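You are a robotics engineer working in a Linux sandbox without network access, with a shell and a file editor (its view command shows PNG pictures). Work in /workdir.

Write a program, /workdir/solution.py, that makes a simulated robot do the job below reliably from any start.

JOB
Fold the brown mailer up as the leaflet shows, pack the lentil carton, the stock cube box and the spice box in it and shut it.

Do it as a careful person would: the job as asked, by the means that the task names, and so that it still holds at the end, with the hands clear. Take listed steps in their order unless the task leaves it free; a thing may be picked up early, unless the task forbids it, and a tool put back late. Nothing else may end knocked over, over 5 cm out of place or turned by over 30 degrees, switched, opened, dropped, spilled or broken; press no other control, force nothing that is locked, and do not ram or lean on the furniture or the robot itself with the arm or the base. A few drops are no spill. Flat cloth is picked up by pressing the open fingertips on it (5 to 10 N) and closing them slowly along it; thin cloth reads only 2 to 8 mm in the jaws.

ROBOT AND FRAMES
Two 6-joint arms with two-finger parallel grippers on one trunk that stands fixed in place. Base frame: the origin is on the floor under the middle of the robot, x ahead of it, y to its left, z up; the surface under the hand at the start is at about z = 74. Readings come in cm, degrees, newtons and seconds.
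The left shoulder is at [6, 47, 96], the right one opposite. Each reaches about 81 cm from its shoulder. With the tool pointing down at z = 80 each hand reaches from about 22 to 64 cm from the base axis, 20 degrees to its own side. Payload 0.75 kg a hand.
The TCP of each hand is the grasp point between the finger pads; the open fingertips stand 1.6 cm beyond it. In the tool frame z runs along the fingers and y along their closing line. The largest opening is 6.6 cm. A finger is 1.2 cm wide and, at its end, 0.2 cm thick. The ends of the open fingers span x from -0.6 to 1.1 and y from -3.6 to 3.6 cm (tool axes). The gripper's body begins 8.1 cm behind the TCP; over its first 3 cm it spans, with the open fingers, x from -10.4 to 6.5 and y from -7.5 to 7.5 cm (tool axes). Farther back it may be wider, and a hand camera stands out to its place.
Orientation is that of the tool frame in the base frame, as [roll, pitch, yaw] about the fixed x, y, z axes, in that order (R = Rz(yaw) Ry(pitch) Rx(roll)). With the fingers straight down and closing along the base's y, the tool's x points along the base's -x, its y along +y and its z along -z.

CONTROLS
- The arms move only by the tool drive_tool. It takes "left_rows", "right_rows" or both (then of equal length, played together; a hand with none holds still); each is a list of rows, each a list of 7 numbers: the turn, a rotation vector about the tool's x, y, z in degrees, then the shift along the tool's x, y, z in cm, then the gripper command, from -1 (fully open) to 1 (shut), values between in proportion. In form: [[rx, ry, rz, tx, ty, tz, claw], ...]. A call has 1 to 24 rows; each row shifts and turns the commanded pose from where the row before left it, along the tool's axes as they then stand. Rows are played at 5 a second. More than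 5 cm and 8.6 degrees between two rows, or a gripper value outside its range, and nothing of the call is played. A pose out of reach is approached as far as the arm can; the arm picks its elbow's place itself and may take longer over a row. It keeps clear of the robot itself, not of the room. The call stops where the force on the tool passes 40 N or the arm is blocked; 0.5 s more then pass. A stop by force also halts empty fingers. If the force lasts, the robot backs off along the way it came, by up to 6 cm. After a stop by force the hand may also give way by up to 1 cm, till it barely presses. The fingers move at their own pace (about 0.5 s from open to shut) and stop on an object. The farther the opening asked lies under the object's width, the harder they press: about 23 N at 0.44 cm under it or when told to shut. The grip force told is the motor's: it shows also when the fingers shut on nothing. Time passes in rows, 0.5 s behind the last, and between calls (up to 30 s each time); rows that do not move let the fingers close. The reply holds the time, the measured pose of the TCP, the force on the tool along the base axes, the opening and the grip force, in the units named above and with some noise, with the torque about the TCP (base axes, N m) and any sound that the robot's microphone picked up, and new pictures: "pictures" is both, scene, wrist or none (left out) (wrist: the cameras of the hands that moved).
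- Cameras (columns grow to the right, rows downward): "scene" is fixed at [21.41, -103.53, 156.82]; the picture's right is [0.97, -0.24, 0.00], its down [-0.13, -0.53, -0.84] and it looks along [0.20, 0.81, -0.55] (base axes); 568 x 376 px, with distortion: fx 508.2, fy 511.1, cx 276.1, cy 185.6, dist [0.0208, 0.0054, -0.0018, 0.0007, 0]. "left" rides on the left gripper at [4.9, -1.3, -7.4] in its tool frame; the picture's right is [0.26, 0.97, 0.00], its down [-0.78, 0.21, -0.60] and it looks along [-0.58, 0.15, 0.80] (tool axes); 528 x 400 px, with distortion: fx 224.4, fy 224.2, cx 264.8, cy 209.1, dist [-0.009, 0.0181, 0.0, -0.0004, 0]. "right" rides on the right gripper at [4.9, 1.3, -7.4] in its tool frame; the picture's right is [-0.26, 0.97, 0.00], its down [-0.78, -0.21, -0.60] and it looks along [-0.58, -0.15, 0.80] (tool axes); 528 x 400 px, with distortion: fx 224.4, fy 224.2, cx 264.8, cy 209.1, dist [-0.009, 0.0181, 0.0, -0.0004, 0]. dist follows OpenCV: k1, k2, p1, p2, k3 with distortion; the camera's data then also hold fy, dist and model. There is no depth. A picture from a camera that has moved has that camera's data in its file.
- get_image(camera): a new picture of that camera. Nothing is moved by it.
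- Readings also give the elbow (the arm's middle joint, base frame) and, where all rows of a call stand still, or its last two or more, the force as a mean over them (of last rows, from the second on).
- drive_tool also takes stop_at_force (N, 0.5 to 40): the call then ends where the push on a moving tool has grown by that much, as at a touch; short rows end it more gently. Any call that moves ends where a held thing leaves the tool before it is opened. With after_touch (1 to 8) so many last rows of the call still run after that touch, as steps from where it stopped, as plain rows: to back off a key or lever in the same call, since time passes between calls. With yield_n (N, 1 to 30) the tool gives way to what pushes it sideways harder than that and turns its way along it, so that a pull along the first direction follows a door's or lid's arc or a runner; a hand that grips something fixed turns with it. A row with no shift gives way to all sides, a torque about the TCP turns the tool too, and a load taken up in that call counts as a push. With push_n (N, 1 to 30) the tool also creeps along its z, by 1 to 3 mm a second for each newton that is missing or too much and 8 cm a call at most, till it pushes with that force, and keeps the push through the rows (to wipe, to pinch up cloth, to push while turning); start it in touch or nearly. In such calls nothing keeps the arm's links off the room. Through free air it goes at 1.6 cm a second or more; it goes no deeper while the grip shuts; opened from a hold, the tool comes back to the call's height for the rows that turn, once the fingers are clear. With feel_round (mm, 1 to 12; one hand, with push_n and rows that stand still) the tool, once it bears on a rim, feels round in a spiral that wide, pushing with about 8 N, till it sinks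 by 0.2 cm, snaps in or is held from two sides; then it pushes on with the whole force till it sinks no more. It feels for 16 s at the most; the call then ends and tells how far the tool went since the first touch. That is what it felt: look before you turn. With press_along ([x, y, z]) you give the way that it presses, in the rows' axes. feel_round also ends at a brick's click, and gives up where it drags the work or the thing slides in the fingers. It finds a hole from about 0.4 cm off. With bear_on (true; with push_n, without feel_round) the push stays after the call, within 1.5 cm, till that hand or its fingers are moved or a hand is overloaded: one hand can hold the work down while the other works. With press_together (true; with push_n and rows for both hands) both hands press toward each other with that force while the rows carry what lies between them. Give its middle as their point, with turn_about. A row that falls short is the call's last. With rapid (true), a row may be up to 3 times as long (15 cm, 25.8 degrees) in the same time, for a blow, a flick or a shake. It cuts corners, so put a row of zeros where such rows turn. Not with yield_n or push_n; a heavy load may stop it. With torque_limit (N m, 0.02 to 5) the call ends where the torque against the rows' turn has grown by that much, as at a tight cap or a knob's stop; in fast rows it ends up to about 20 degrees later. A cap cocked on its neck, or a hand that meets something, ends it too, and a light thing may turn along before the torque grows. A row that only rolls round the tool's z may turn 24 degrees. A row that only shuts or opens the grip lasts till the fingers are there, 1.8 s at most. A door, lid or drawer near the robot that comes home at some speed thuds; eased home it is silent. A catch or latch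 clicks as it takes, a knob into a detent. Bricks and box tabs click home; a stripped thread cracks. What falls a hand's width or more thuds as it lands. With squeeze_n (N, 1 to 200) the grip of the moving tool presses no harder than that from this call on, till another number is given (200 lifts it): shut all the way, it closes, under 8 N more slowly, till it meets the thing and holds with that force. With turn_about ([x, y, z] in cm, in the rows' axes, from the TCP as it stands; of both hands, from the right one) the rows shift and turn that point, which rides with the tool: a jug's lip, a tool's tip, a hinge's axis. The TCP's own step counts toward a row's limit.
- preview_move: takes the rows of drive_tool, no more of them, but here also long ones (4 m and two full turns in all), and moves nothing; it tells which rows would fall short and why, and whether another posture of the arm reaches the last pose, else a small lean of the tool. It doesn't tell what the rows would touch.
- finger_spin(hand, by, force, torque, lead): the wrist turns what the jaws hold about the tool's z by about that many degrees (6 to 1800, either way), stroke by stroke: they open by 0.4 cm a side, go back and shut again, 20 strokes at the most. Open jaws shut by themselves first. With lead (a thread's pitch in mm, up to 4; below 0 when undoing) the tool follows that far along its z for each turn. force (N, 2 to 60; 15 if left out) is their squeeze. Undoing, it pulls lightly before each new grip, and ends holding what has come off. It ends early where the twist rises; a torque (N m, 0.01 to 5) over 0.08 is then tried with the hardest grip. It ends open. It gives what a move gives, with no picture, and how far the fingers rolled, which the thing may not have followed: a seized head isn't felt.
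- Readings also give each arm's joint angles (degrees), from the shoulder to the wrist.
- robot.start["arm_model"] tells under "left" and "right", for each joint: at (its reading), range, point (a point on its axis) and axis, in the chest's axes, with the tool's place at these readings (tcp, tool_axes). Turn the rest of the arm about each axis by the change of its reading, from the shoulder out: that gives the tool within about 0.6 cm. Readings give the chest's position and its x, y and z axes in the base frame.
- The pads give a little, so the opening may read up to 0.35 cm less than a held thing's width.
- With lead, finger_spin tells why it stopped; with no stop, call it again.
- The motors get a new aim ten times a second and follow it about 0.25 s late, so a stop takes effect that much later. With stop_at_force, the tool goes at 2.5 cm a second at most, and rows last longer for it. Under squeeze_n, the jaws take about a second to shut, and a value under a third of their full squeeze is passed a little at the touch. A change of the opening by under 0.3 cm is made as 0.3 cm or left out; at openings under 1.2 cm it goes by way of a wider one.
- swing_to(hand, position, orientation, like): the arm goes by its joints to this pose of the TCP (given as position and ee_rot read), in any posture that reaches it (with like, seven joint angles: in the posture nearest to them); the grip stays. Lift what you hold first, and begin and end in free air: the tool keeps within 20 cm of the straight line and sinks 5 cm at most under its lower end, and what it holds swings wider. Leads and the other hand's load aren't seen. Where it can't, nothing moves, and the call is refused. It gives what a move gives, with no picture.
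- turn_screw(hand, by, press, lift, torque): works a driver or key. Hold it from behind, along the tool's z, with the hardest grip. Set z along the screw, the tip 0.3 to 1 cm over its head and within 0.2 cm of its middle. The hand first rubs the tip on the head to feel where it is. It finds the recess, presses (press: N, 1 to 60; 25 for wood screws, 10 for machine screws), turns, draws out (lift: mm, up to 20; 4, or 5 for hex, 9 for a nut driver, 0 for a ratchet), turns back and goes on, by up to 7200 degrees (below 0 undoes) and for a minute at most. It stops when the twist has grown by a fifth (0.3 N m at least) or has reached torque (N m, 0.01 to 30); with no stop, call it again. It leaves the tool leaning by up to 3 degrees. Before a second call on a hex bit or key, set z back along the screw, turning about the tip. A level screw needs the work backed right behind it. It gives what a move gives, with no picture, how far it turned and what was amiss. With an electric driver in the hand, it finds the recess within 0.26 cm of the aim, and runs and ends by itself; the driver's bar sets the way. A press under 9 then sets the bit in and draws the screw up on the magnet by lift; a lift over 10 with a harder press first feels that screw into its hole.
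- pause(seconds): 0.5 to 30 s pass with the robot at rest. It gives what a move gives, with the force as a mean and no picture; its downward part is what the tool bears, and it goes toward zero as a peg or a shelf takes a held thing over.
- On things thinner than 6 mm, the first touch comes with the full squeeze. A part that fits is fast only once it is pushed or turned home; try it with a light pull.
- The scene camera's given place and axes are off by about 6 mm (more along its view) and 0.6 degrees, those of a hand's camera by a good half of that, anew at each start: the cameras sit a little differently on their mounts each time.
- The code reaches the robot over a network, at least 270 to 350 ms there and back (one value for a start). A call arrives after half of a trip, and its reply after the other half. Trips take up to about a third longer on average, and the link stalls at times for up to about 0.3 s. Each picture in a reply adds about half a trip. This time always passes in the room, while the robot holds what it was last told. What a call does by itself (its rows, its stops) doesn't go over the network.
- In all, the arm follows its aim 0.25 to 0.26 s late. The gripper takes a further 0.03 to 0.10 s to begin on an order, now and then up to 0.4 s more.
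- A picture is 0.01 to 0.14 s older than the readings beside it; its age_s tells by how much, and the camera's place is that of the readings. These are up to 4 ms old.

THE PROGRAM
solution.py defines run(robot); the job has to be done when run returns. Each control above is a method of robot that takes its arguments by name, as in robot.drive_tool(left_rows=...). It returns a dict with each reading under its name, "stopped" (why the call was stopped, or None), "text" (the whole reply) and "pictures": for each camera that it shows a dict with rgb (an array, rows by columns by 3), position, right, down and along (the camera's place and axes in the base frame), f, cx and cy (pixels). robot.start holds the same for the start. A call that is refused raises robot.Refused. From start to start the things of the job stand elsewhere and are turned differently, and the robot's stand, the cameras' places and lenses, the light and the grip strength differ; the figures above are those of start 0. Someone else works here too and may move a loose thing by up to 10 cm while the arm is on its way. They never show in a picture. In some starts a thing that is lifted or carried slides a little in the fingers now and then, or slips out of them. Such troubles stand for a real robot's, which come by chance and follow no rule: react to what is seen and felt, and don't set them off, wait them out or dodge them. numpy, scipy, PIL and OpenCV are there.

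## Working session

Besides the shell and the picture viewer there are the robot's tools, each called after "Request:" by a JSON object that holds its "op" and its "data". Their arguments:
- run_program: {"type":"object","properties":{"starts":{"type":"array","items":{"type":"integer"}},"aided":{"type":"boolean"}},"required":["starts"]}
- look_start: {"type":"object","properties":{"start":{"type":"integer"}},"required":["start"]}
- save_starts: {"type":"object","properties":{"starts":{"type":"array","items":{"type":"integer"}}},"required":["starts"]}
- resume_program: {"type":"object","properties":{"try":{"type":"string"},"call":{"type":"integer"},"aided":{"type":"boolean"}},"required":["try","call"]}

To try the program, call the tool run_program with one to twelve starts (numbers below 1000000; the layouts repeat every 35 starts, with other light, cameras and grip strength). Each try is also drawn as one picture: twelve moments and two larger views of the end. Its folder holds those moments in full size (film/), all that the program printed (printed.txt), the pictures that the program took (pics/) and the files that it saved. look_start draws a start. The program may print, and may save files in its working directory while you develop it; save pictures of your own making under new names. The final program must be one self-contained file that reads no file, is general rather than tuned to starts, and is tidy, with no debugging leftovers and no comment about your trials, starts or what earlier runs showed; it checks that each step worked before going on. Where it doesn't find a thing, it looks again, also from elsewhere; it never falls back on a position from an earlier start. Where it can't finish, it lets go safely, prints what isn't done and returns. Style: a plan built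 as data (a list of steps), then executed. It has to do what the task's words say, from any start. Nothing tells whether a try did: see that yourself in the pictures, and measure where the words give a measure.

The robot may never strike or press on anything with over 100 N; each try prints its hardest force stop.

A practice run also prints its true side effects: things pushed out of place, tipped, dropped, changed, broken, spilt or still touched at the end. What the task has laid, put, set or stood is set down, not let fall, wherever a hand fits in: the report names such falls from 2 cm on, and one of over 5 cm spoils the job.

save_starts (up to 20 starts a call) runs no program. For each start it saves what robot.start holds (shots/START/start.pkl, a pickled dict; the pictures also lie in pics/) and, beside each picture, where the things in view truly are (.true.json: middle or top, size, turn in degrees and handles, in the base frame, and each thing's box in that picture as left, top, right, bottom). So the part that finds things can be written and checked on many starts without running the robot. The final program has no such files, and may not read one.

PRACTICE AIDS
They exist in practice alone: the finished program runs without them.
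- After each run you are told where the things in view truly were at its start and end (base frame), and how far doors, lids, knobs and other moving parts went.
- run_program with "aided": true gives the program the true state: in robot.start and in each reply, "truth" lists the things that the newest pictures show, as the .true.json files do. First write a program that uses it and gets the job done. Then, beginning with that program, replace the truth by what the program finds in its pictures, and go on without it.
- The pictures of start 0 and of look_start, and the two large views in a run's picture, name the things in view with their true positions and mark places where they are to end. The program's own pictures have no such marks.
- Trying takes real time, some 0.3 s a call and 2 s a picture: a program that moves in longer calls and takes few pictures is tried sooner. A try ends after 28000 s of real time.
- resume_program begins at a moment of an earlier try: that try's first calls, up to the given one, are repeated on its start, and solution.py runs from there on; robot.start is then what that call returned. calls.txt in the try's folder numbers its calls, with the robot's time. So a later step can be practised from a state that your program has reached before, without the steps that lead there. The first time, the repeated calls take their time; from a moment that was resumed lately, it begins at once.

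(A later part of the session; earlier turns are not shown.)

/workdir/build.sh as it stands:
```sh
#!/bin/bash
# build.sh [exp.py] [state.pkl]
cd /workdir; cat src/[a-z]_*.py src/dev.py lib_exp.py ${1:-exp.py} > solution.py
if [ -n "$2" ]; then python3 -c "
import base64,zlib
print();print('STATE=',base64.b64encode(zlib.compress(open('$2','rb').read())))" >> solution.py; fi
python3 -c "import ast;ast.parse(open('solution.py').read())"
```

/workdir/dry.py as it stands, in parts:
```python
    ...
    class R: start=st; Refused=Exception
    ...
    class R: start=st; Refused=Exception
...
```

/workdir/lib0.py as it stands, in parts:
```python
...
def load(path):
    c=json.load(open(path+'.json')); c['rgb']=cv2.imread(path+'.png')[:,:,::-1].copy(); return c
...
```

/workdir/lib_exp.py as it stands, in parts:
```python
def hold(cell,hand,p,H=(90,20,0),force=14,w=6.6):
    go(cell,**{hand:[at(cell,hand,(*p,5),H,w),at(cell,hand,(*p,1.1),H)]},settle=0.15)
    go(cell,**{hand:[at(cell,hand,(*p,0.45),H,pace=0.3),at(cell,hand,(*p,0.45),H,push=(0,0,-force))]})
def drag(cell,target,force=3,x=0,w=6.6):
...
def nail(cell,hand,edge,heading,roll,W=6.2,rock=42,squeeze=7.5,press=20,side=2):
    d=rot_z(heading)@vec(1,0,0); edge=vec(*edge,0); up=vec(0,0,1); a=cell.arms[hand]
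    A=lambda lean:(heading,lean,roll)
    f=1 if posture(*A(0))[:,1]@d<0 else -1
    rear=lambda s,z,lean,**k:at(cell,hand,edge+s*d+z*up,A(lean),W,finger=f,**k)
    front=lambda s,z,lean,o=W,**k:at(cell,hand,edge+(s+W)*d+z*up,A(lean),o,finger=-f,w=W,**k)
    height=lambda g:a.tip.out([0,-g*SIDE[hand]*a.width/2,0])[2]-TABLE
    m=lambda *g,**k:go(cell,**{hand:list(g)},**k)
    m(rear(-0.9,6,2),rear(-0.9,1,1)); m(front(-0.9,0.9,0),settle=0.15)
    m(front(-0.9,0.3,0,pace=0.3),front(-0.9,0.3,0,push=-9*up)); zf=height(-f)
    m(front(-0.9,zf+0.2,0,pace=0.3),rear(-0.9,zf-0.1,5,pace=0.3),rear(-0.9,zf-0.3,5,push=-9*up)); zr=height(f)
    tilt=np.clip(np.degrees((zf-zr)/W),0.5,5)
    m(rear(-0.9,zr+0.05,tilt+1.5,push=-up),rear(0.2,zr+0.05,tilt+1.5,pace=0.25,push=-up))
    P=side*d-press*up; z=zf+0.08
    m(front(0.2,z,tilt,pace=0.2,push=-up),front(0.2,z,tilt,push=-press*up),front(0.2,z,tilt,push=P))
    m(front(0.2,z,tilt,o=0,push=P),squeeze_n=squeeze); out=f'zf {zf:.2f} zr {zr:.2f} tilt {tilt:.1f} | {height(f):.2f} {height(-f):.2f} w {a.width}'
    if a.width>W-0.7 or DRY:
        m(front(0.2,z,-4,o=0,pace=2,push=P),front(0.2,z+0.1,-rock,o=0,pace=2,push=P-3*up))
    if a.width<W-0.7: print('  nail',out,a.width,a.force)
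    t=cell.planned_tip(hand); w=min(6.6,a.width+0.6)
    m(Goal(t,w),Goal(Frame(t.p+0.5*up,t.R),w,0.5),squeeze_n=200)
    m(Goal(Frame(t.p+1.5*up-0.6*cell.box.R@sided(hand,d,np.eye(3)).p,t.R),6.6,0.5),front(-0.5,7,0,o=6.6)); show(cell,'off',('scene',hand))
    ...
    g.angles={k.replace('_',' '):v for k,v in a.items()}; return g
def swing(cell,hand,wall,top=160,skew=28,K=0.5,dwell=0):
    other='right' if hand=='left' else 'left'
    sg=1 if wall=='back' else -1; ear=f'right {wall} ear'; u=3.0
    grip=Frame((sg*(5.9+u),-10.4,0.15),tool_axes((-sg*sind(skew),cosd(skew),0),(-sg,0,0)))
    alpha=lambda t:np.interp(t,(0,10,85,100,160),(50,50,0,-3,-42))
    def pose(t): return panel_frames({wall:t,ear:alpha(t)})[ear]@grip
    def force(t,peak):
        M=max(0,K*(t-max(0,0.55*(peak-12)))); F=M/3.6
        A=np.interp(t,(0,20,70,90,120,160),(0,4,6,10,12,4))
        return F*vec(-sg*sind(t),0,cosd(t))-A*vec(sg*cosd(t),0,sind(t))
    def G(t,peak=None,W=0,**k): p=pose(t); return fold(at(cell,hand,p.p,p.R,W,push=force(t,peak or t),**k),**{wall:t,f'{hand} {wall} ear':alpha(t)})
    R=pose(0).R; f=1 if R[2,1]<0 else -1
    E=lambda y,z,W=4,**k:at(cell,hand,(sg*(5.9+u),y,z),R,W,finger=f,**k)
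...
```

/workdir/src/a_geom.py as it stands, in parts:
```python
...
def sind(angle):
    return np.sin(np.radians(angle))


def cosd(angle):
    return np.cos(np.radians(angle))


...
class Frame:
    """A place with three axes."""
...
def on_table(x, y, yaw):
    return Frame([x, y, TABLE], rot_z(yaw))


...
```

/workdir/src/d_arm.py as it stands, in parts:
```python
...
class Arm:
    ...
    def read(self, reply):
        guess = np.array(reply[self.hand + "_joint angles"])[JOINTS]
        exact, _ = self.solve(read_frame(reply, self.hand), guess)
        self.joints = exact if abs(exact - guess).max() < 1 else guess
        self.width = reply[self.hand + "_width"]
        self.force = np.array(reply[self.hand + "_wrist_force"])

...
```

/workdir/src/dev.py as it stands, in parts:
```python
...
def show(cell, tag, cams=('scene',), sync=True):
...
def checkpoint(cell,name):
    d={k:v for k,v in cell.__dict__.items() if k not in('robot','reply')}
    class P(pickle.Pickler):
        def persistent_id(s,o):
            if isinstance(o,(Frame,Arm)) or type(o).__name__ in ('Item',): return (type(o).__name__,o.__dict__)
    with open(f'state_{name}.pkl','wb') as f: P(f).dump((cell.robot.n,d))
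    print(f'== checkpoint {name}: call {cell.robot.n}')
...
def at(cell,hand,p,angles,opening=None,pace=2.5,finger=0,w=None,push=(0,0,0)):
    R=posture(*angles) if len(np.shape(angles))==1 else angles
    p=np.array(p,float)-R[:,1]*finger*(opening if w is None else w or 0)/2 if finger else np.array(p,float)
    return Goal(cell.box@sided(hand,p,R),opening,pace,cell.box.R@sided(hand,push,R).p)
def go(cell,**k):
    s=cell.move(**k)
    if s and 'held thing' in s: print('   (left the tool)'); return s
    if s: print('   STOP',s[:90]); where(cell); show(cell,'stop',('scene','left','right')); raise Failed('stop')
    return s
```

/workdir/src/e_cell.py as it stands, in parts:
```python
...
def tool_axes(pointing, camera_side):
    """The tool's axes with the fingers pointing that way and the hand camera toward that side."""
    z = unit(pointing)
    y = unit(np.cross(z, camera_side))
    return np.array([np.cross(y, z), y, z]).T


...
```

View /workdir/start0/pics/000_scene.png

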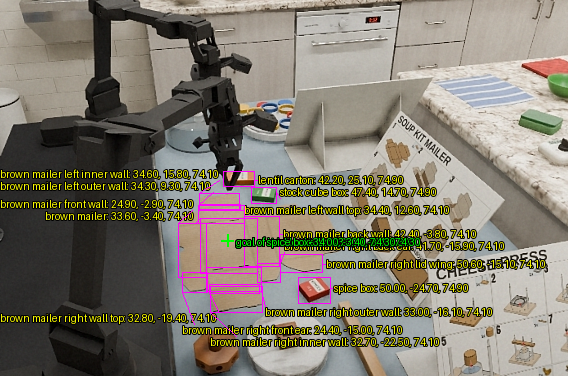

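View /workdir/runs/028_start14/film.png

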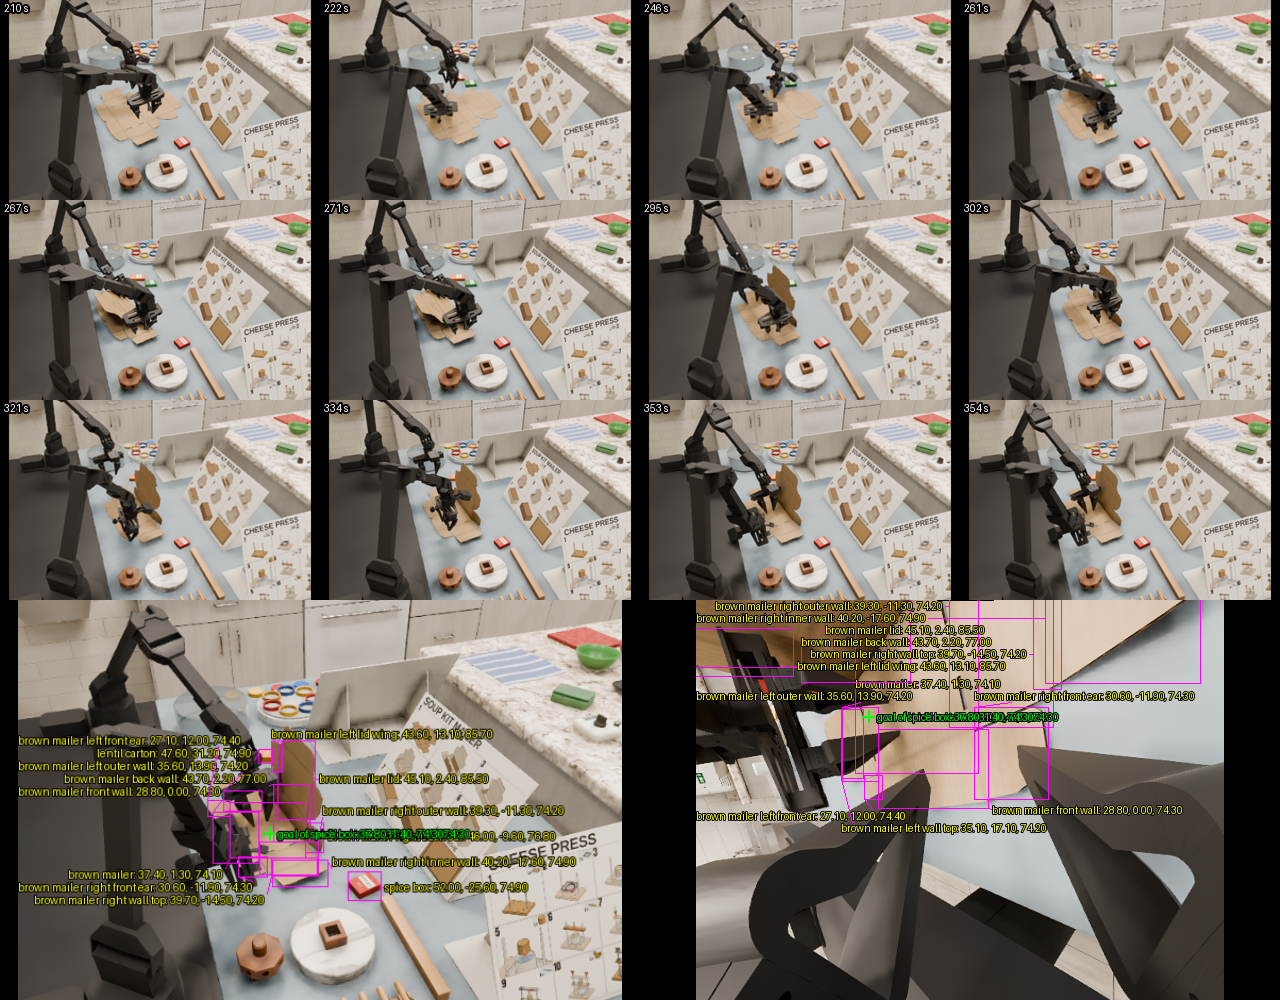

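```bash
cd /workdir; cat runs/028_start14/printed.txt; python3 -c "
import json
for c in ('left','right'):
  for t in json.load(open(f'shots/14/pics/000_{c}.true.json'))['things']:
    if 'handles' in t: print(t['name'],t['centre'],t['handles'])
"; python3 -c "
import json
for t in json.load(open(f'shots/0/pics/000_scene.true.json'))['things']:
    print(t['name'],t.get('centre'),t.get('handles'),t.get('pivot'))
"
```

```text
[pre] [34.2, 1.1, 74.1] 11.4 F=4 Lbe=16 Lt=1 Li=14
[in] [34.2, 1.1, 74.1] 11.4 F=4 Lbe=49 Lt=1 Li=14
[top] [34.0, 1.2, 74.2] 11.7 t1 B=146 Lbe=-36 Lt=1 Li=14 Ri=14
[top] [33.5, 1.3, 74.4] 9.8 t1 B=149 Lbe=-38 Lo=1 Lt=1 Li=14 Ri=14
[rel] [34.3, 0.8, 74.1] 12.1 Lfe=1 Lbe=-9 Lt=1 Li=14 Ri=14
== checkpoint back0: call 171
   dragged l [-3.  12.4  0.5] e[-0.5  0.4  0.1] w4.96 F[-5.  2.  4.] | r [ -2.4 -11.3   0.6] e[0.1 0.7 0.1] w5.02 F[-5. -2.  5.] 
[drag] [37.1, 0.4, 74.2] 9.9 Lfe=1 Lbe=-9 Lt=1 Li=14 Rbe=-14 Ri=14
  nail zf 0.30 zr 0.05 tilt 2.3 | 0.10 0.31 w 4.42 4.42 [ 1.1 -1.4 22.4]
[off] [37.3, 1.6, 74.1] 8.0 F=4 Lfe=1 Lbe=-9 Li=14 Ri=14
== checkpoint back: call 202
   STOP out of reach
    l [-1.1  0.8  0.5] e[ 0.1 -0.2  0. ] w3.58 F[-2.  3. 21.] | r [ -8.9 -15.2   6.9] e[0. 0. 0.] w4.0 F[-2. -3.  4.] 
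[stop] [37.4, 1.3, 74.1] 8.0 F=4 B=81 Lfe=1 Lbe=-9 Li=14 Rbe=-14 Ri=14
['e "solution.py", line 902, in experiment', 'File "solution.py", line 869, in swing', 'ile "solution.py", line 866, in <lambda>', 'File "solution.py", line 814, in go', '<run_path>.Failed: stop']
brown mailer left inner wall [30.5, 14.2, 74.1] [[30.4, 16.3, 74.1]]
brown mailer right back ear [39.7, -16.9, 74.1] [[39.4, -19.0, 74.1]]
brown mailer left back ear [39.3, 7.3, 74.1] [[38.8, 9.4, 74.1]]
brown mailer right front ear [22.4, -17.2, 74.1] [[22.8, -19.3, 74.1]]
brown mailer left front ear [21.9, 7.0, 74.1] [[22.3, 9.0, 74.1]]
brown mailer left inner wall [30.5, 14.2, 74.1] [[30.4, 16.3, 74.1]]
brown mailer right back ear [39.7, -16.9, 74.1] [[39.4, -19.0, 74.1]]
brown mailer left back ear [39.3, 7.3, 74.1] [[38.8, 9.4, 74.1]]
brown mailer right front ear [22.4, -17.2, 74.1] [[22.8, -19.3, 74.1]]
brown mailer left front ear [21.9, 7.0, 74.1] [[22.3, 9.0, 74.1]]
brown mailer [33.6, -3.4, 74.1] None None
lentil carton [42.2, 25.1, 74.9] None None
brown mailer inside None None None
stock cube box [47.4, 14.7, 74.9] None None
spice box [50.0, -24.7, 74.9] None None
brown mailer right outer wall [33.0, -16.1, 74.1] None [33.1, -13.2, 74.1]
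brown mailer right wall top [32.8, -19.4, 74.1] None [32.8, -19.0, 74.1]
brown mailer right back ear [41.7, -15.9, 74.1] [[41.2, -18.0, 74.1]] [42.0, -13.3, 74.1]
brown mailer back wall [42.4, -3.8, 74.1] None [39.5, -3.7, 74.1]
brown mailer right front ear [24.4, -15.0, 74.1] [[24.6, -17.1, 74.1]] [24.3, -12.4, 74.1]
brown mailer front wall [24.9, -2.9, 74.1] None [27.7, -3.1, 74.1]
brown mailer right inner wall [32.7, -22.5, 74.1] [[32.5, -24.6, 74.1]] [32.8, -19.7, 74.1]
brown mailer left wall top [34.4, 12.6, 74.1] None [34.4, 12.2, 74.1]
brown mailer left outer wall [34.3, 9.3, 74.1] None [34.1, 6.4, 74.1]
brown mailer left inner wall [34.6, 15.8, 74.1] [[34.7, 17.8, 74.1]] [34.5, 12.9, 74.1]
brown mailer right lid wing [50.6, -15.1, 74.1] [[51.8, -17.1, 74.1]] [50.4, -13.0, 74.1]
```

```bash
cd /workdir; sed -n '/^def experiment/,/^STATE/p' runs/026_start14/solution.py | cut -c1-200; sed -n '/^def experiment/,/^STATE/p' runs/023_start14/solution.py | cut -c1-200; cat runs/026_start14/printed.txt | head -20
```

```text
def experiment(cell):
    L=lambda *a,**k:at(cell,'left',*a,**k); R=lambda *a,**k:at(cell,'right',*a,**k)
    nail(cell,'right',(-11.68,-7.5),0,-90)
    go(cell,right=[R((-3,-15,9),(45,0,0)),R((0,-19,9),(90,0,90))])
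    nail(cell,'right',(0,-21.97),90,90)
    go(cell,right=[R((0,-20,12),(90,10,0))],left=[L((0,-20,10),(90,0,90))])
    nail(cell,'left',(0,-21.97),90,90)
    go(cell,left=[L((8,-13,8),(90,0,90))])
    nail(cell,'left',(8.6,-15.03),90,90,rock=38)
    checkpoint(cell,'ear')
    hold(cell,'right',(-3,0),(70,35,0),w=5,force=20)
    swing(cell,'left','back'); cell.angles={'back':79,'front':15,'left inner':18,'right inner':18}
    go(cell,left=[Goal(Frame(cell.planned_tip('left').p+(-3,4,4),cell.planned_tip('left').R))])
    cell.swing('left',L((-2,-20,14),(80,30,0)).tip)
    checkpoint(cell,'back')
    go(cell,left=[L((-1,-8,10),(75,25,0))])
    hold(cell,'left',(-0.5,-5),(78,25,0),w=4,force=18); shove(cell,'left',on_table(38,1.5,14)); show(cell,'shove')
    go(cell,right=[R((-7,-12,10),(40,25,-40))])
    plough_front(cell)
    checkpoint(cell,'front')

STATE= b'eJzFWnk8VU3cJ0t2KWsUhYiobGVrxpLsRSFlCeHKcrko2kgoe3RtbSpEGy0qWsyxl5A9UfZdtorSwsu9qud5eu7jvu8/73w+3Htmft+ZOb/5nu93zjk3kD6+XoaGVAx0jhElI+ntCO7eRNI3N0cnH2IknQbBnXyMs/PYT8TRRdITHL1nG3g9fN09/WVtHfA
def experiment(cell):
    L=lambda *a,**k:at(cell,'left',*a,**k); R=lambda *a,**k:at(cell,'right',*a,**k)
    for _ in range(2): drag(cell,on_table(33.8,1.5,14)); show(cell,'drag')
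    go(cell,left=[L((0,-25,12),(90,10,0))],right=[R((-3,-9,9),(45,0,-45)),R((-7,-7,8),(0,0,-90))])
    checkpoint(cell,'drag')
    nail(cell,'right',(-11.68,-7.5),0,-90,W=6.1,rock=42,squeeze=10,press=22,tilt=1.3)
    checkpoint(cell,'fn')

STATE= b'eJzFWnk8VV3bJkOmiERCCBGR0IC0liFjiELKkIQjw5ExSSRkFh1Tk4SoRINEg7XNUcqcUjJmylRRhvg4R3nfp0fO9/3zrd/PsNe6r7Xvfa9rX9faZx8/6tj7EhTEpi3pQxANp7Z0cXQlEP9zsLZxI4RTKbk4ko5xlk5HCTiqcGoXa9fZAQ4nd0dnL0kLK7y
  nail zf 0.27 zr -0.04 tilt 2.8 | 0.01 0.31 w 6.11 3.68 [-2.9 -2.4 14.1]
[off] [33.9, 1.6, 74.2] 12.1 F=4
  nail zf 0.34 zr 0.09 tilt 2.2 | 0.10 0.34 w 6.14 5.89 [ -6.9 -10.8  25.4]
[off] [33.7, 2.1, 74.2] 12.8 Rt=1 Ri=14
  nail zf 0.33 zr 0.09 tilt 2.2 | 0.11 0.33 w 6.11 5.86 [-9.1 12.6 25.3]
[off] [33.9, 1.3, 74.2] 12.1 F=4 Lt=1 Li=14 Rt=1 Ri=14
  nail zf 0.33 zr 0.08 tilt 2.3 | 0.11 0.32 w 6.11 5.82 [-9.3 12.  19.4]
[off] [34.0, 0.7, 74.2] 11.7 Lbe=16 Lt=1 Li=14 Ri=14
== checkpoint ear: call 129
   pre l [ 8.8 14.5  2.1] e[-0.1  0.1 -0.1] w4.03 F[ 8. -3. -5.] 
[pre] [34.3, 1.1, 74.1] 11.4 F=4 Lbe=16 Lt=1 Li=14
   in l [ 8.9 10.2  0.8] e[ 0.   0.1 -0.1] w0.19 F[-4.  1.  0.] 
[in] [34.3, 1.1, 74.1] 11.4 F=4 Lbe=50 Lt=1 Li=14
[rel] [34.1, 0.7, 74.2] 12.4 Lfe=1 Lbe=-3 Lt=1 Li=14 Rbe=-8 Ri=14
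== checkpoint back: call 167
[shove] [35.8, 0.0, 74.1] 12.7 F=4 B=73 Lfe=1 Lbe=-3 Li=14 Ri=14
   STOP out of reach
    l [-0.4  5.4  0.5] e[-1.5 -0.6  0.1] w3.94 F[-5. -1. 26.] | r [-9.2 -7.4  4.8] e[0. 0. 0.] w4.99 F[ 4.  1. 10.] 
[stop] [35.8, 0.0, 74.1] 12.7 F=4 B=73 Lfe=1 Lbe=-3 Li=14 Ri=14
['e "solution.py", line 926, in experiment', '"solution.py", line 902, in plough_front', 'ile "solution.py", line 896, in <lambda>', 'File "solution.py", line 814, in go', '<run_path>.Failed: stop']
```

```bash
cd /workdir; sed -i 's|tilt=np.clip(np.degrees((zf-zr)/W),0.5,5)|tilt=np.clip(np.degrees((zf-zr)/W)+0.4,0.5,5)|' lib_exp.py
cat > exp.py <<'E'
def experiment(cell):
    L=lambda *a,**k:at(cell,'left',*a,**k); R=lambda *a,**k:at(cell,'right',*a,**k)
    go(cell,right=[R((-3,-15,9),(45,0,0)),R((0,-19,9),(90,0,90))])
    nail(cell,'right',(0,-21.97),90,90)
    go(cell,right=[R((-8,-13,8),(90,0,90))])
    nail(cell,'right',(-8.6,-15.03),90,90,rock=40)
    go(cell,right=[R((0,-20,12),(90,10,0))],left=[L((0,-20,10),(90,0,90))])
    nail(cell,'left',(0,-21.97),90,90)
    go(cell,left=[L((8,-13,8),(90,0,90))])
    nail(cell,'left',(8.6,-15.03),90,90,rock=40)
    checkpoint(cell,'ear')
    cell.angles={'left inner':15,'right inner':15}
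    hold(cell,'right',(-3,0),(70,35,0),w=5,force=20)
    swing(cell,'left','back',top=156,dwell=3)
    for _ in range(2): drag(cell,on_table(42,2,6),x=-2.5,w=5); show(cell,'drag')
    checkpoint(cell,'back')
    go(cell,left=[L((-2,-8,10),(82,15,0))],right=[R((-6,-20,12),(70,10,0))])
    hold(cell,'left',(-1.2,-1),(82,20,0),w=3.6,force=18)
    swing(cell,'right','front',top=156,dwell=3)
    checkpoint(cell,'front')
E
./build.sh exp.py runs/023_start14/state_drag.pkl; python3 dry.py q
```

```text
FAILED the left hand cannot reach [39.9 14.2 76.5]
```

```bash
cd /workdir; python3 dry.py v | tail -22
```

```text
  dry r 9 j [ 56  24 103   1  56  43] tip [ -8.6 -12.4   7. ] 
  dry l 13 j [ 46  11 118   3  53  59] tip [-0. 20. 10.] 
  dry r 13 j [ 37  20  99  12  60 -72] tip [ -0. -20.  12.] 
  dry l 5 j [ 46  24 121   4  37  59] tip [-0.  19.8  1.1] 
  dry l 1 j [ 47  24 120   3  38  60] tip [-0.  19.8  0.9] 
  dry l 5 j [ 47  25 120   3  37  60] tip [-0.  19.8  0.3] 
  dry l 8 j [ 45  24 124   8  30  53] tip [-0.  19.8  0.3] 
  dry l 8 j [ 46  25 122   8  32  55] tip [-0.  18.7  0.3] 
  dry l 9 j [ 46  25 120   6  34  57] tip [-0.  18.7  0.2] 
  dry l 1 j [ 46  25 120   6  34  57] tip [-0.  18.7  0.2] 
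  dry l 8 j [ 56  49  79 -11  94  73] tip [-0.  17.9  2.6] 
  dry l 9 j [ 56  48  80 -11  94  73] tip [-0.  17.9  3.1] 
  dry l 9 j [ 47  16 118   3  48  60] tip [ 0.  19.4  7. ] 
  dry l 5 j [42 29 93  3 60 55] tip [ 8. 13.  8.] 
  dry l 4 j [41 37 94  4 50 54] tip [ 8.6 12.8  1.1] 
  dry l 1 j [41 38 93  3 51 55] tip [ 8.6 12.8  0.9] 
  dry l 5 j [41 38 93  3 50 55] tip [ 8.6 12.8  0.3] 
  dry l 8 j [40 36 98  7 44 50] tip [ 8.6 12.8  0.3] 
  dry l 8 j [41 38 95  7 46 51] tip [ 8.6 11.7  0.3] 
  dry l 9 j [41 38 94  5 48 53] tip [ 8.6 11.7  0.2] 
  dry l 1 j [41 38 94  5 48 53] tip [ 8.6 11.7  0.2] 
FAILED the left hand cannot reach [39.9 14.2 76.5]
```

```bash
cd /workdir; sed -i "s|(8.6,-15.03),90,90,rock=40|(8.6,-15.03),90,90,rock=37|" exp.py; ./build.sh exp.py runs/023_start14/state_drag.pkl; python3 dry.py q
```

```text
  dry l 7 j [ 50  66  41 -13 108  63] tip [ 8.6 11.1  2.3] 
  dry l 9 j [ 50  66  42 -14 108  63] tip [ 8.6 11.1  2.8] 
  dry l 8 j [  25   46   90 -120  -60  170] tip [8.9 9.5 2.2] 
  dry l 1 j [  24   48   91 -120  -59  168] tip [ 8.9 10.1  0.8] l.shank-left back ear:0.8@1
  dry l 10 j [ 28  35 120 -72 -38  84] tip [ 7.7 10.3  2.6] l.shank-left back ear:0.8@4
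  dry l 14 j [ 30  36 128 -49 -50   4] tip [ 5.5 10.4  3.1] l.shank-left back ear:0.8@3 l.cam-left inner:0.0@5
  dry r 19 j [ 31  12 115  19  53 -84] tip [ -4. -24.  11.] l.shank-left back ear:0.8@1 l.cam-left inner:0.0@1 r.rail-lid:-0.0@2 r.rail-right wing:0.0@2
  dry l 10 j [ 35  33 130 -47 -40 -31] tip [ 4.2 10.3  2.7] l.shank-left back ear:0.8@4 l.cam-left inner:0.0@4 l.rail-left inner:1.0@4
  dry l 10 j [ 45  29 131 -22 -24 -72] tip [ 3.4 10.2  1.9] l.shank-left back ear:0.8@5
  dry l 14 j [ 27  37 125 -58 -50  23] tip [ 6.2 10.4  3.1] l.shank-left back ear:0.8@2 l.cam-left inner:-0.0@5
  dry l 4 j [ 27  37 125 -58 -50  23] tip [ 6.2 10.4  3.1] l.shank-left back ear:0.8@0 l.cam-left inner:0.4@1
  dry l 1 j [ 27  37 125 -58 -50  23] tip [ 6.2 10.4  3.1] l.cam-left inner:0.4@1
  dry r 1 j [  52   34  127   -5  -25 -118] tip [ -8.9 -10.1   0.8] r.shank-right front ear:0.8@1
  dry r 10 j [ 35  37 116 -81 -39 -19] tip [ -7.7 -10.3   2.6] r.shank-right front ear:0.8@4
  dry r 14 j [ 29  43 108 -85 -52  41] tip [ -5.5 -10.4   3.1] r.shank-right front ear:0.8@4 r.cam-right inner:0.2@5 l.shank-front:0.8@5 l.cam-front:0.6@4
  dry l 19 j [ 29   8 122  21  45 -67] tip [-4. 24. 11.] l.shank-front:0.8@1 l.cam-front:0.6@1 r.shank-right front ear:0.8@1 r.cam-right inner:0.2@1
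  dry r 10 j [ 30  43 103 -95 -46  89] tip [ -4.2 -10.3   2.7] r.shank-right front ear:0.8@5 r.cam-right inner:0.5@1 r.rail-right inner:1.0@4
  dry r 10 j [  31   46   89 -120  -51  140] tip [ -3.4 -10.2   1.9] r.shank-right front ear:0.8@1 r.stalk-right wing:0.1@5
  dry r 14 j [ 30  42 113 -77 -50  22] tip [ -6.2 -10.4   3.1] r.shank-right front ear:0.8@4 r.stalk-right wing:0.4@1 r.cam-right inner:0.2@6
  dry r 4 j [ 30  42 113 -77 -50  22] tip [ -6.2 -10.4   3.1] r.shank-right front ear:0.8@0 r.cam-right inner:0.4@0
  dry r 1 j [ 30  42 113 -77 -50  22] tip [ -6.2 -10.4   3.1] r.cam-right inner:0.4@1
dry ok
```

Request:
{"op": "resume_program", "data": {"try": "runs/023_start14", "call": 70, "aided": true}}

```text
start 14: the program ran to its end; ended at 337 s after 139 calls; force stops 0; side effects: soup box is still touched; picture: runs/029_start14/film.png
truly, at the start (base frame, cm): brown mailer middle [30.8, -5.0, 74.1], turned -89.0 degrees; lentil carton middle [47.6, 31.2, 74.9], turned -108.0 degrees; brown mailer inside top [31.2, -5.0, 74.3], turned -89.0 degrees; stock cube box middle [53.2, 22.5, 74.9], turned -101.0 degrees; spice box middle [52.0, -25.6, 74.9], turned -78.0 degrees; brown mailer left inner wall middle [30.5, 14.2, 74.1], turned to 0.0 degrees (shut 90.0, open 0.0); brown mailer left wall top middle [30.5, 11.0, 74.1], turned to 0.0 degrees (shut 90.0, open 0.0); brown mailer back wall middle [39.6, -4.8, 74.1], turned to -0.0 degrees (shut 90.0, open 0.0); brown mailer right outer wall middle [31.1, -17.7, 74.1], turned to -0.0 degrees (shut 90.0, open 0.0); brown mailer left outer wall middle [30.6, 7.8, 74.1], turned to -0.0 degrees (shut 90.0, open 0.0); brown mailer right back ear middle [39.7, -16.9, 74.1],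 turned to 0.0 degrees (shut 90.0, open 0.0); brown mailer left back ear middle [39.3, 7.3, 74.1], turned to 0.0 degrees (shut 90.0, open 0.0); brown mailer right wall top middle [31.1, -21.0, 74.1], turned to 0.0 degrees (shut 90.0, open 0.0); brown mailer front wall middle [22.1, -5.1, 74.1], turned to 0.0 degrees (shut 90.0, open 0.0); brown mailer right front ear middle [22.4, -17.2, 74.1], turned to -0.0 degrees (shut 90.0, open 0.0); brown mailer left front ear middle [21.9, 7.0, 74.1], turned to -0.0 degrees (shut 90.0, open 0.0)
truly, at the end (base frame, cm): brown mailer middle [40.7, 1.6, 74.1], turned -86.0 degrees; lentil carton middle [47.6, 31.2, 74.9], turned -108.0 degrees; brown mailer inside top [41.1, 1.7, 74.3], turned -86.0 degrees; spice box middle [52.0, -25.6, 74.9], turned -78.0 degrees; brown mailer right front ear middle [33.0, -11.0, 74.9], turned to 16.3 degrees (shut 90.0, open 0.0); brown mailer front wall middle [32.0, 1.0, 74.2], turned to 0.2 degrees (shut 90.0, open 0.0); brown mailer back wall middle [47.2, 2.1, 77.0], turned to 78.8 degrees (shut 90.0, open 0.0); brown mailer left outer wall middle [39.7, 14.4, 74.1], turned to 0.0 degrees (shut 90.0, open 0.0); brown mailer right wall top middle [42.0, -14.3, 74.2], turned to 0.7 degrees (shut 90.0, open 0.0); brown mailer right inner wall middle [42.2, -17.4, 74.9], turned to 13.9 degrees (shut 90.0, open 0.0); brown mailer right outer wall middle [41.7, -11.1, 74.2], turned to 0.0 degrees (shut 90.0, open 0.0); brown mailer left front ear middle [31.1, 13.0, 74.2], turned to 1.1 degrees (shut 90.0, open 0.0); brown mailer lid middle [48.9, 2.3, 85.5], turned to -0.1 degrees (shut 90.0, open 0.0); brown mailer left wall top middle [39.5, 17.6, 74.2], turned to 0.8 degrees (shut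 90.0, open 0.0); brown mailer right back ear middle [48.7, -9.8, 76.7], turned to -13.8 degrees (shut 90.0, open 0.0); brown mailer left lid wing middle [48.0, 13.1, 85.6], turned to 0.3 degrees (shut 90.0, open 0.0)
truly, parts that move: brown mailer left inner wall turns from 90 (shut) to 0 (open) degrees: 0 at the start, -0.2 to 35.7 on the way, 13.5 at the end; brown mailer left wall top turns from 90 (shut) to 0 (open) degrees: 0 at the start, 0 to 10.2 on the way, 0.8 at the end; brown mailer back wall turns from 90 (shut) to 0 (open) degrees: -0 at the start, -0 to 149.2 on the way, 78.8 at the end; brown mailer right outer wall turns from 90 (shut) to 0 (open) degrees: -0 at the start, -0.2 to 0.1 on the way, 0 at the end; brown mailer left outer wall turns from 90 (shut) to 0 (open) degrees: -0 at the start, -0.2 to 2.8 on the way, 0 at the end; brown mailer right back ear turns from 90 (shut) to 0 (open) degrees: 0 at the start, -13.9 to 0.3 on the way, -13.8 at the end; brown mailer left back ear turns from 90 (shut) to 0 (open) degrees: 0 at the start, -38.8 to 50.3 on the way, -4.9 at the end; brown mailer right wall top turns from 90 (shut) to 0 (open) degrees: 0 at the start, -0.4 to 9.4 on the way, 0.7 at the end
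[off] [33.1, 1.9, 74.2] 13.2 Rt=1 Ri=14
[off] [33.1, 2.8, 74.2] 13.9 Rfe=19 Rt=1 Ri=14
[off] [33.3, 2.0, 74.2] 13.3 Lt=1 Li=14 Rfe=19 Rt=1 Ri=14
[off] [33.5, 1.4, 74.1] 12.8 Lbe=17 Li=14 Rfe=19 Ri=14
== checkpoint ear: call 130
[pre] [33.6, 1.7, 74.1] 12.7 Lbe=17 Li=14 Rfe=19
[in] [33.7, 1.7, 74.1] 12.5 Lbe=50 Li=14 Rfe=19
[top] [33.3, 1.9, 74.3] 12.8 t1 B=146 Lbe=-37 Li=14 Ri=14
[top] [32.8, 2.1, 74.4] 11.0 t1 B=149 Lfe=1 Lbe=-39 Lo=2 Li=14 Ri=14
[rel] [32.4, 2.0, 74.1] 8.0 Lfe=1 Lbe=-5 Li=14 Rfe=19 Rbe=-14 Ri=14
   dragged l [-2.9 12.2  0.6] e[-0.4  0.2  0.1] w4.96 F[-7.  4.  5.] | r [ -2.6 -11.    0.6] e[-0.1  1.   0.1] w4.96 F[-6. -1.  5.] 
[drag] [39.4, 2.0, 74.2] 3.3 B=79 Lfe=1 Lbe=-5 Li=14 Rfe=19 Rbe=-14 Ri=14
   dragged l [-3.  12.3  0.5] e[-0.5  0.3  0.1] w4.96 F[-5.  2.  6.] | r [ -2.8 -12.4   0.6] e[-0.3 -0.4  0.1] w4.93 F[-7. -6.  6.] 
[drag] [40.4, 2.0, 74.1] 4.0 B=79 Lfe=1 Lbe=-5 Li=14 Rfe=16 Rbe=-14 Ri=14
== checkpoint back: call 195
   STOP out of reach
    l [-1.   1.   0.5] e[ 0.2 -0.   0. ] w3.58 F[-3.  5. 26.] | r [ -8.9 -14.9   6.2] e[0. 0. 0.] w3.97 F[-2. -4.  6.] 
[stop] [40.7, 1.6, 74.1] 4.5 B=79 Lfe=1 Lbe=-5 Rfe=16 Rbe=-14 Ri=14
['e "solution.py", line 908, in experiment', 'File "solution.py", line 869, in swing', 'ile "solution.py", line 866, in <lambda>', 'File "solution.py", line 814, in go', '<run_path>.Failed: stop']
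```

```bash
cd /workdir; tail -8 runs/029_start14/calls.txt | cut -c1-700
```

```text
202 327.0 s drive_tool
203 329.6 s drive_tool
204 331.2 s drive_tool
205 333.9 s swing_to
206 335.7 s drive_tool
207 335.9 s get_image
208 336.4 s get_image
209 336.9 s get_image
```

```bash
cd /workdir; python3 - <<'E'
import re
s=open('src/dev.py').read()
s=s.replace("if s: print('   STOP',s[:90]);","if s: t=cell.reply['text']; i=t.find('out of reach'); print('   STOP',s[:90],t[max(0,i-150):i+250] if i>=0 else '');")
open('src/dev.py','w').write(s)
E
cat > exp.py <<'E'
def experiment(cell):
    L=lambda *a,**k:at(cell,'left',*a,**k); R=lambda *a,**k:at(cell,'right',*a,**k)
    go(cell,left=[L((-2,-8,10),(82,15,0))],right=[R((-6,-20,12),(70,10,0))])
    hold(cell,'left',(-1.2,-1),(82,20,0),w=3.6,force=18)
    try: swing(cell,'right','front',top=156,dwell=3)
    finally: print(cell.arms['right'].joints,cell.arms['right'].limits.T)
    checkpoint(cell,'front')
E
./build.sh exp.py runs/029_start14/state_back.pkl; python3 dry.py v | head -12
```

```text
  dry l 4 j [ 44  27  94  14  49 -40] tip [-2.  8. 10.] 
  dry r 4 j [ 40  16 106   8  53 -39] tip [ -6. -20.  12.] 
  dry l 6 j [ 48  44  83  19  39 -41] tip [-1.2  1.   1.1] 
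  dry l 9 j [ 48  45  83  19  38 -42] tip [-1.2  1.   0.4] 
  dry r 4 j [ 32  20  90   1  73 -33] tip [ -0. -26.  16.] 
  dry r 6 j [  49   27  137   -7  -28 -118] tip [ -8.9 -15.1   2.8] 
  dry r 3 j [  49   29  136   -5  -28 -118] tip [ -8.9 -14.5   2.2] 
  dry r 8 j [  56   31  127    4  -23 -122] tip [-8.9 -9.5  2.2] 
  dry r 14 j [  55   34  128    3  -26 -121] tip [ -8.9 -10.1   0.8] 
  dry r 1 j [  55   34  128    3  -26 -121] tip [ -8.9 -10.1   0.8] r.shank-right front ear:0.8@1
  dry r 10 j [ 37  36 119 -75 -37 -22] tip [ -7.7 -10.3   2.6] r.shank-right front ear:0.8@4
  dry r 14 j [ 31  42 111 -80 -50  38] tip [ -5.5 -10.4   3.1] r.shank-right front ear:0.8@3 r.cam-right inner:0.2@5 l.shank-front:0.8@5 l.cam-front:0.6@4
```

Request:
{"op": "resume_program", "data": {"try": "runs/029_start14", "call": 195, "aided": true}}

```text
start 14: the program ran to its end; ended at 338 s after 14 calls; force stops 0; side effects: soup box is still touched; picture: runs/030_start14/film.png
truly, at the start (base frame, cm): brown mailer middle [30.8, -5.0, 74.1], turned -89.0 degrees; lentil carton middle [47.6, 31.2, 74.9], turned -108.0 degrees; brown mailer inside top [31.2, -5.0, 74.3], turned -89.0 degrees; stock cube box middle [53.2, 22.5, 74.9], turned -101.0 degrees; spice box middle [52.0, -25.6, 74.9], turned -78.0 degrees; brown mailer left inner wall middle [30.5, 14.2, 74.1], turned to 0.0 degrees (shut 90.0, open 0.0); brown mailer left wall top middle [30.5, 11.0, 74.1], turned to 0.0 degrees (shut 90.0, open 0.0); brown mailer back wall middle [39.6, -4.8, 74.1], turned to -0.0 degrees (shut 90.0, open 0.0); brown mailer right outer wall middle [31.1, -17.7, 74.1], turned to -0.0 degrees (shut 90.0, open 0.0); brown mailer left outer wall middle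 [30.6, 7.8, 74.1], turned to -0.0 degrees (shut 90.0, open 0.0); brown mailer right back ear middle [39.7, -16.9, 74.1], turned to 0.0 degrees (shut 90.0, open 0.0); brown mailer left back ear middle [39.3, 7.3, 74.1], turned to 0.0 degrees (shut 90.0, open 0.0); brown mailer right wall top middle [31.1, -21.0, 74.1], turned to 0.0 degrees (shut 90.0, open 0.0); brown mailer front wall middle [22.1, -5.1, 74.1], turned to 0.0 degrees (shut 90.0, open 0.0); brown mailer right front ear middle [22.4, -17.2, 74.1], turned to -0.0 degrees (shut 90.0, open 0.0); brown mailer left front ear middle [21.9, 7.0, 74.1], turned to -0.0 degrees (shut 90.0, open 0.0)
truly, at the end (base frame, cm): brown mailer middle [40.7, 1.7, 74.1], turned -86.0 degrees; lentil carton middle [47.6, 31.2, 74.9], turned -108.0 degrees; brown mailer inside top [41.1, 1.8, 74.3], turned -86.0 degrees; spice box middle [52.0, -25.6, 74.9], turned -78.0 degrees; brown mailer right front ear middle [32.9, -10.9, 74.9], turned to 16.3 degrees (shut 90.0, open 0.0); brown mailer front wall middle [31.9, 1.1, 74.2], turned to 0.2 degrees (shut 90.0, open 0.0); brown mailer back wall middle [47.1, 2.2, 77.0], turned to 78.9 degrees (shut 90.0, open 0.0); brown mailer left outer wall middle [39.7, 14.4, 74.1], turned to 0.0 degrees (shut 90.0, open 0.0); brown mailer right wall top middle [41.9, -14.2, 74.2], turned to 0.7 degrees (shut 90.0, open 0.0); brown mailer right inner wall middle [42.1, -17.3, 74.9], turned to 13.9 degrees (shut 90.0, open 0.0); brown mailer right outer wall middle [41.6, -11.0, 74.1], turned to 0.0 degrees (shut 90.0, open 0.0); brown mailer left front ear middle [31.1, 13.1, 74.2], turned to 1.1 degrees (shut 90.0, open 0.0); brown mailer lid middle [48.8, 2.4, 85.5], turned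 to -0.1 degrees (shut 90.0, open 0.0); brown mailer left wall top middle [39.4, 17.7, 74.2], turned to 0.8 degrees (shut 90.0, open 0.0); brown mailer right back ear middle [48.6, -9.7, 76.7], turned to -13.8 degrees (shut 90.0, open 0.0); brown mailer left lid wing middle [47.9, 13.2, 85.6], turned to 0.3 degrees (shut 90.0, open 0.0)
truly, parts that move: brown mailer left inner wall turns from 90 (shut) to 0 (open) degrees: 0 at the start, -0.2 to 35.7 on the way, 13.5 at the end; brown mailer left wall top turns from 90 (shut) to 0 (open) degrees: 0 at the start, 0 to 10.2 on the way, 0.8 at the end; brown mailer back wall turns from 90 (shut) to 0 (open) degrees: -0 at the start, -0 to 149.2 on the way, 78.9 at the end; brown mailer right outer wall turns from 90 (shut) to 0 (open) degrees: -0 at the start, -0.2 to 0.1 on the way, 0 at the end; brown mailer left outer wall turns from 90 (shut) to 0 (open) degrees: -0 at the start, -0.2 to 2.8 on the way, 0 at the end; brown mailer right back ear turns from 90 (shut) to 0 (open) degrees: 0 at the start, -13.9 to 0.3 on the way, -13.8 at the end; brown mailer left back ear turns from 90 (shut) to 0 (open) degrees: 0 at the start, -38.8 to 50.3 on the way, -4.9 at the end; brown mailer right wall top turns from 90 (shut) to 0 (open) degrees: 0 at the start, -0.4 to 9.4 on the way, 0.7 at the end
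   STOP out of reach t_width: 3.97
right_gripper_force: 0.0
right_joint angles: [48.8, 19.7, 0.0, 137.2, -7.9, -20.6, -116.0]
right_elbow: [16.4, -35.2, 122.2]
right hand out of reach, approached as far as the arm can: row 5 (row 5: the arm would meet the robot's body; short by 1.4 cm and 0.0 degrees)
right joints allow a turn about the tool's z of: [290.0, 0.0]
chest position: [-0.02, -0.0, 96.01]
chest axes: [[1.0, 
    l [-1.   0.9  0.5] e[ 0.2 -0.1  0. ] w3.58 F[-0.  2. 25.] | r [ -8.9 -15.    6.1] e[0. 0. 0.] w3.97 F[-2. -4.  6.] 
[stop] [40.7, 1.7, 74.1] 4.5 B=79 Lfe=1 Lbe=-5 Rfe=16 Rbe=-14 Ri=14
[  48.8   19.7  137.2   -7.8  -20.6 -116.1] [[-175. -104.    2. -175. -105. -175.]
 [ 175.   70.  178.  175.  126.  175.]]
['e "solution.py", line 894, in experiment', 'File "solution.py", line 869, in swing', 'ile "solution.py", line 866, in <lambda>', 'File "solution.py", line 814, in go', '<run_path>.Failed: stop']
```

```bash
cd /workdir; python3 - <<'E'
s=open('lib_exp.py').read()
s=s.replace("def swing(cell,hand,wall,top=160,skew=28,K=0.5,dwell=0):","def swing(cell,hand,wall,top=160,skew0=28,K=0.5,dwell=0):")
s=s.replace("    grip=Frame((sg*(5.9+u),-10.4,0.15),tool_axes((-sg*sind(skew),cosd(skew),0),(-sg,0,0)))\n","    grip=lambda skew:Frame((sg*(5.9+u),-10.4,0.15),tool_axes((-sg*sind(skew),cosd(skew),0),(-sg,0,0)))\n")
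s=s.replace("[ear]@grip\n","[ear]@grip(np.interp(t,(10,60),(skew0,28)))\n")
open('lib_exp.py','w').write(s)
E
sed -i "s/'front',top=156,/'front',top=156,skew0=5,/" exp.py
./build.sh exp.py runs/029_start14/state_back.pkl; python3 dry.py v | tail -n +6 | cut -c1-150
```

```text
  dry r 6 j [ 36  27 126 -86 -26 -53] tip [ -8.9 -15.1   2.8] 
  dry r 3 j [ 37  29 125 -84 -26 -54] tip [ -8.9 -14.5   2.2] 
  dry r 8 j [ 44  32 118 -86 -22 -46] tip [-8.9 -9.5  2.2] 
  dry r 14 j [ 43  34 118 -81 -23 -51] tip [ -8.9 -10.1   0.8] 
  dry r 1 j [ 43  34 118 -81 -23 -51] tip [ -8.9 -10.1   0.8] r.shank-right front ear:0.8@1
  dry r 10 j [ 34  39 115 -81 -45 -20] tip [ -7.7 -10.3   2.6] r.shank-right front ear:0.7@3 r.cam-right inner:0.2@5
  dry r 14 j [ 31  42 111 -80 -50  38] tip [ -5.5 -10.4   3.1] r.shank-right front ear:0.8@3 r.cam-right inner:0.2@5 l.shank-front:0.8@5 l.cam-front:0
  dry l 19 j [ 28   8 122  21  46 -70] tip [-4. 24. 11.] l.shank-front:0.8@1 l.cam-front:0.6@1 r.shank-right front ear:0.8@1 r.cam-right inner:0.2@1
  dry r 10 j [ 31  41 107 -91 -44  86] tip [ -4.2 -10.3   2.7] r.shank-right front ear:0.8@3 r.cam-right inner:0.5@1 r.rail-right inner:1.0@4
  dry r 10 j [  32   45   93 -117  -48  139] tip [ -3.4 -10.2   1.9] r.shank-right front ear:0.8@2 r.stalk-right wing:0.1@5
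  dry r 14 j [ 32  41 116 -72 -49  19] tip [ -6.2 -10.4   3.1] r.shank-right front ear:0.8@4 r.stalk-right wing:0.4@1 r.cam-right inner:0.2@6
  dry r 4 j [ 32  41 116 -72 -49  19] tip [ -6.2 -10.4   3.1] r.shank-right front ear:0.8@0 r.cam-right inner:0.4@0
  dry r 1 j [ 32  41 116 -72 -49  19] tip [ -6.2 -10.4   3.1] r.cam-right inner:0.4@1
  dry r 4 j [ 20  30 126 -84 -53  21] tip [ -6.5 -18.3   7.3] 
  dry r 3 j [ 13  21 129 -94 -57  27] tip [ -6.8 -22.3  11.3] 
dry ok
```

Request:
{"op": "resume_program", "data": {"try": "runs/029_start14", "call": 195, "aided": true}}

```text
start 14: the program ran to its end; ended at 390 s after 40 calls; force stops 0; side effects: none; picture: runs/031_start14/film.png
truly, at the start (base frame, cm): brown mailer middle [30.8, -5.0, 74.1], turned -89.0 degrees; lentil carton middle [47.6, 31.2, 74.9], turned -108.0 degrees; brown mailer inside top [31.2, -5.0, 74.3], turned -89.0 degrees; stock cube box middle [53.2, 22.5, 74.9], turned -101.0 degrees; spice box middle [52.0, -25.6, 74.9], turned -78.0 degrees; brown mailer left inner wall middle [30.5, 14.2, 74.1], turned to 0.0 degrees (shut 90.0, open 0.0); brown mailer left wall top middle [30.5, 11.0, 74.1], turned to 0.0 degrees (shut 90.0, open 0.0); brown mailer back wall middle [39.6, -4.8, 74.1], turned to -0.0 degrees (shut 90.0, open 0.0); brown mailer right outer wall middle [31.1, -17.7, 74.1], turned to -0.0 degrees (shut 90.0, open 0.0); brown mailer left outer wall middle [30.6, 7.8, 74.1], turned to -0.0 degrees (shut 90.0, open 0.0); brown mailer right back ear middle [39.7, -16.9, 74.1], turned to 0.0 degrees (shut 90.0, open 0.0); brown mailer left back ear middle [39.3, 7.3, 74.1], turned to 0.0 degrees (shut 90.0, open 0.0); brown mailer right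 wall top middle [31.1, -21.0, 74.1], turned to 0.0 degrees (shut 90.0, open 0.0); brown mailer front wall middle [22.1, -5.1, 74.1], turned to 0.0 degrees (shut 90.0, open 0.0); brown mailer right front ear middle [22.4, -17.2, 74.1], turned to -0.0 degrees (shut 90.0, open 0.0); brown mailer left front ear middle [21.9, 7.0, 74.1], turned to -0.0 degrees (shut 90.0, open 0.0)
truly, at the end (base frame, cm): brown mailer middle [40.1, 1.8, 74.1], turned -85.0 degrees; lentil carton middle [47.6, 31.2, 74.9], turned -108.0 degrees; brown mailer inside top [40.5, 1.8, 74.3], turned -85.0 degrees; stock cube box middle [53.3, 22.6, 74.9], turned -102.0 degrees; spice box middle [52.0, -25.6, 74.9], turned -78.0 degrees; brown mailer left inner wall middle [38.4, 20.8, 74.9], turned to 13.4 degrees (shut 90.0, open 0.0); brown mailer right inner wall middle [41.8, -17.2, 75.0], turned to 13.9 degrees (shut 90.0, open 0.0); brown mailer right front ear middle [34.7, -10.9, 76.9], turned to -6.8 degrees (shut 90.0, open 0.0); brown mailer right lid wing middle [50.2, -8.2, 85.3], turned to -1.3 degrees (shut 90.0, open 0.0); brown mailer left wall top middle [38.7, 17.7, 74.2], turned to 0.6 degrees (shut 90.0, open 0.0); brown mailer right wall top middle [41.5, -14.2, 74.2], turned to 0.7 degrees (shut 90.0, open 0.0); brown mailer left front ear middle [32.2, 13.1, 76.8], turned to -15.2 degrees (shut 90.0, open 0.0); brown mailer right outer wall middle [41.2, -10.9, 74.2], turned to 0.6 degrees (shut 90.0, open 0.0); brown mailer right back ear middle [48.2, -9.6, 76.7], turned to -9.9 degrees (shut 90.0, open 0.0); brown mailer left outer wall middle [38.9, 14.5, 74.2], turned to 0.1 degrees (shut 90.0, open 0.0); brown mailer left back ear middle [45.9, 14.4, 76.7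], turned to -5.2 degrees (shut 90.0, open 0.0)
truly, parts that move: brown mailer left inner wall turns from 90 (shut) to 0 (open) degrees: 0 at the start, 0 to 13.5 on the way, 13.4 at the end; brown mailer left wall top turns from 90 (shut) to 0 (open) degrees: 0 at the start, 0 to 0.8 on the way, 0.6 at the end; brown mailer back wall turns from 90 (shut) to 0 (open) degrees: -0 at the start, -0 to 80.2 on the way, 73.1 at the end; brown mailer right outer wall turns from 90 (shut) to 0 (open) degrees: -0 at the start, -0 to 3.5 on the way, 0.6 at the end; brown mailer left outer wall turns from 90 (shut) to 0 (open) degrees: -0 at the start, -0 to 0.4 on the way, 0.1 at the end; brown mailer right back ear turns from 90 (shut) to 0 (open) degrees: 0 at the start, -13.8 to 0 on the way, -9.9 at the end; brown mailer left back ear turns from 90 (shut) to 0 (open) degrees: 0 at the start, -5.2 to 0 on the way, -5.2 at the end; brown mailer right wall top turns from 90 (shut) to 0 (open) degrees: 0 at the start, 0 to 0.7 on the way, 0.7 at the end
[pre] [40.6, 1.7, 74.1] 4.5 B=79 Lfe=1 Lbe=-5 Rfe=16 Ri=14
[in] [40.7, 1.7, 74.1] 4.5 F=2 B=79 Lfe=1 Lbe=-5 Rfe=50 Ri=14
[top] [41.2, 1.6, 74.2] 2.2 F=148 B=75 Lfe=-24 Li=14 Rfe=-36 Rbe=-14 Ri=14 Rw=-1
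[top] [41.3, 1.6, 74.3] 1.8 t1 F=150 B=73 Lfe=-34 Li=14 Rfe=-38 Rbe=-14 Ro=2 Ri=14 Rw=-1
[rel] [40.1, 1.8, 74.1] 5.1 Lfe=-15 Lbe=-5 Li=13 Rfe=-7 Rbe=-10 Ri=14
[ 35.4  21.7  94.4  10.3  63.7 -64.7] [[-175. -104.    2. -175. -105. -175.]
 [ 175.   70.  178.  175.  126.  175.]]
== checkpoint front: call 235
```

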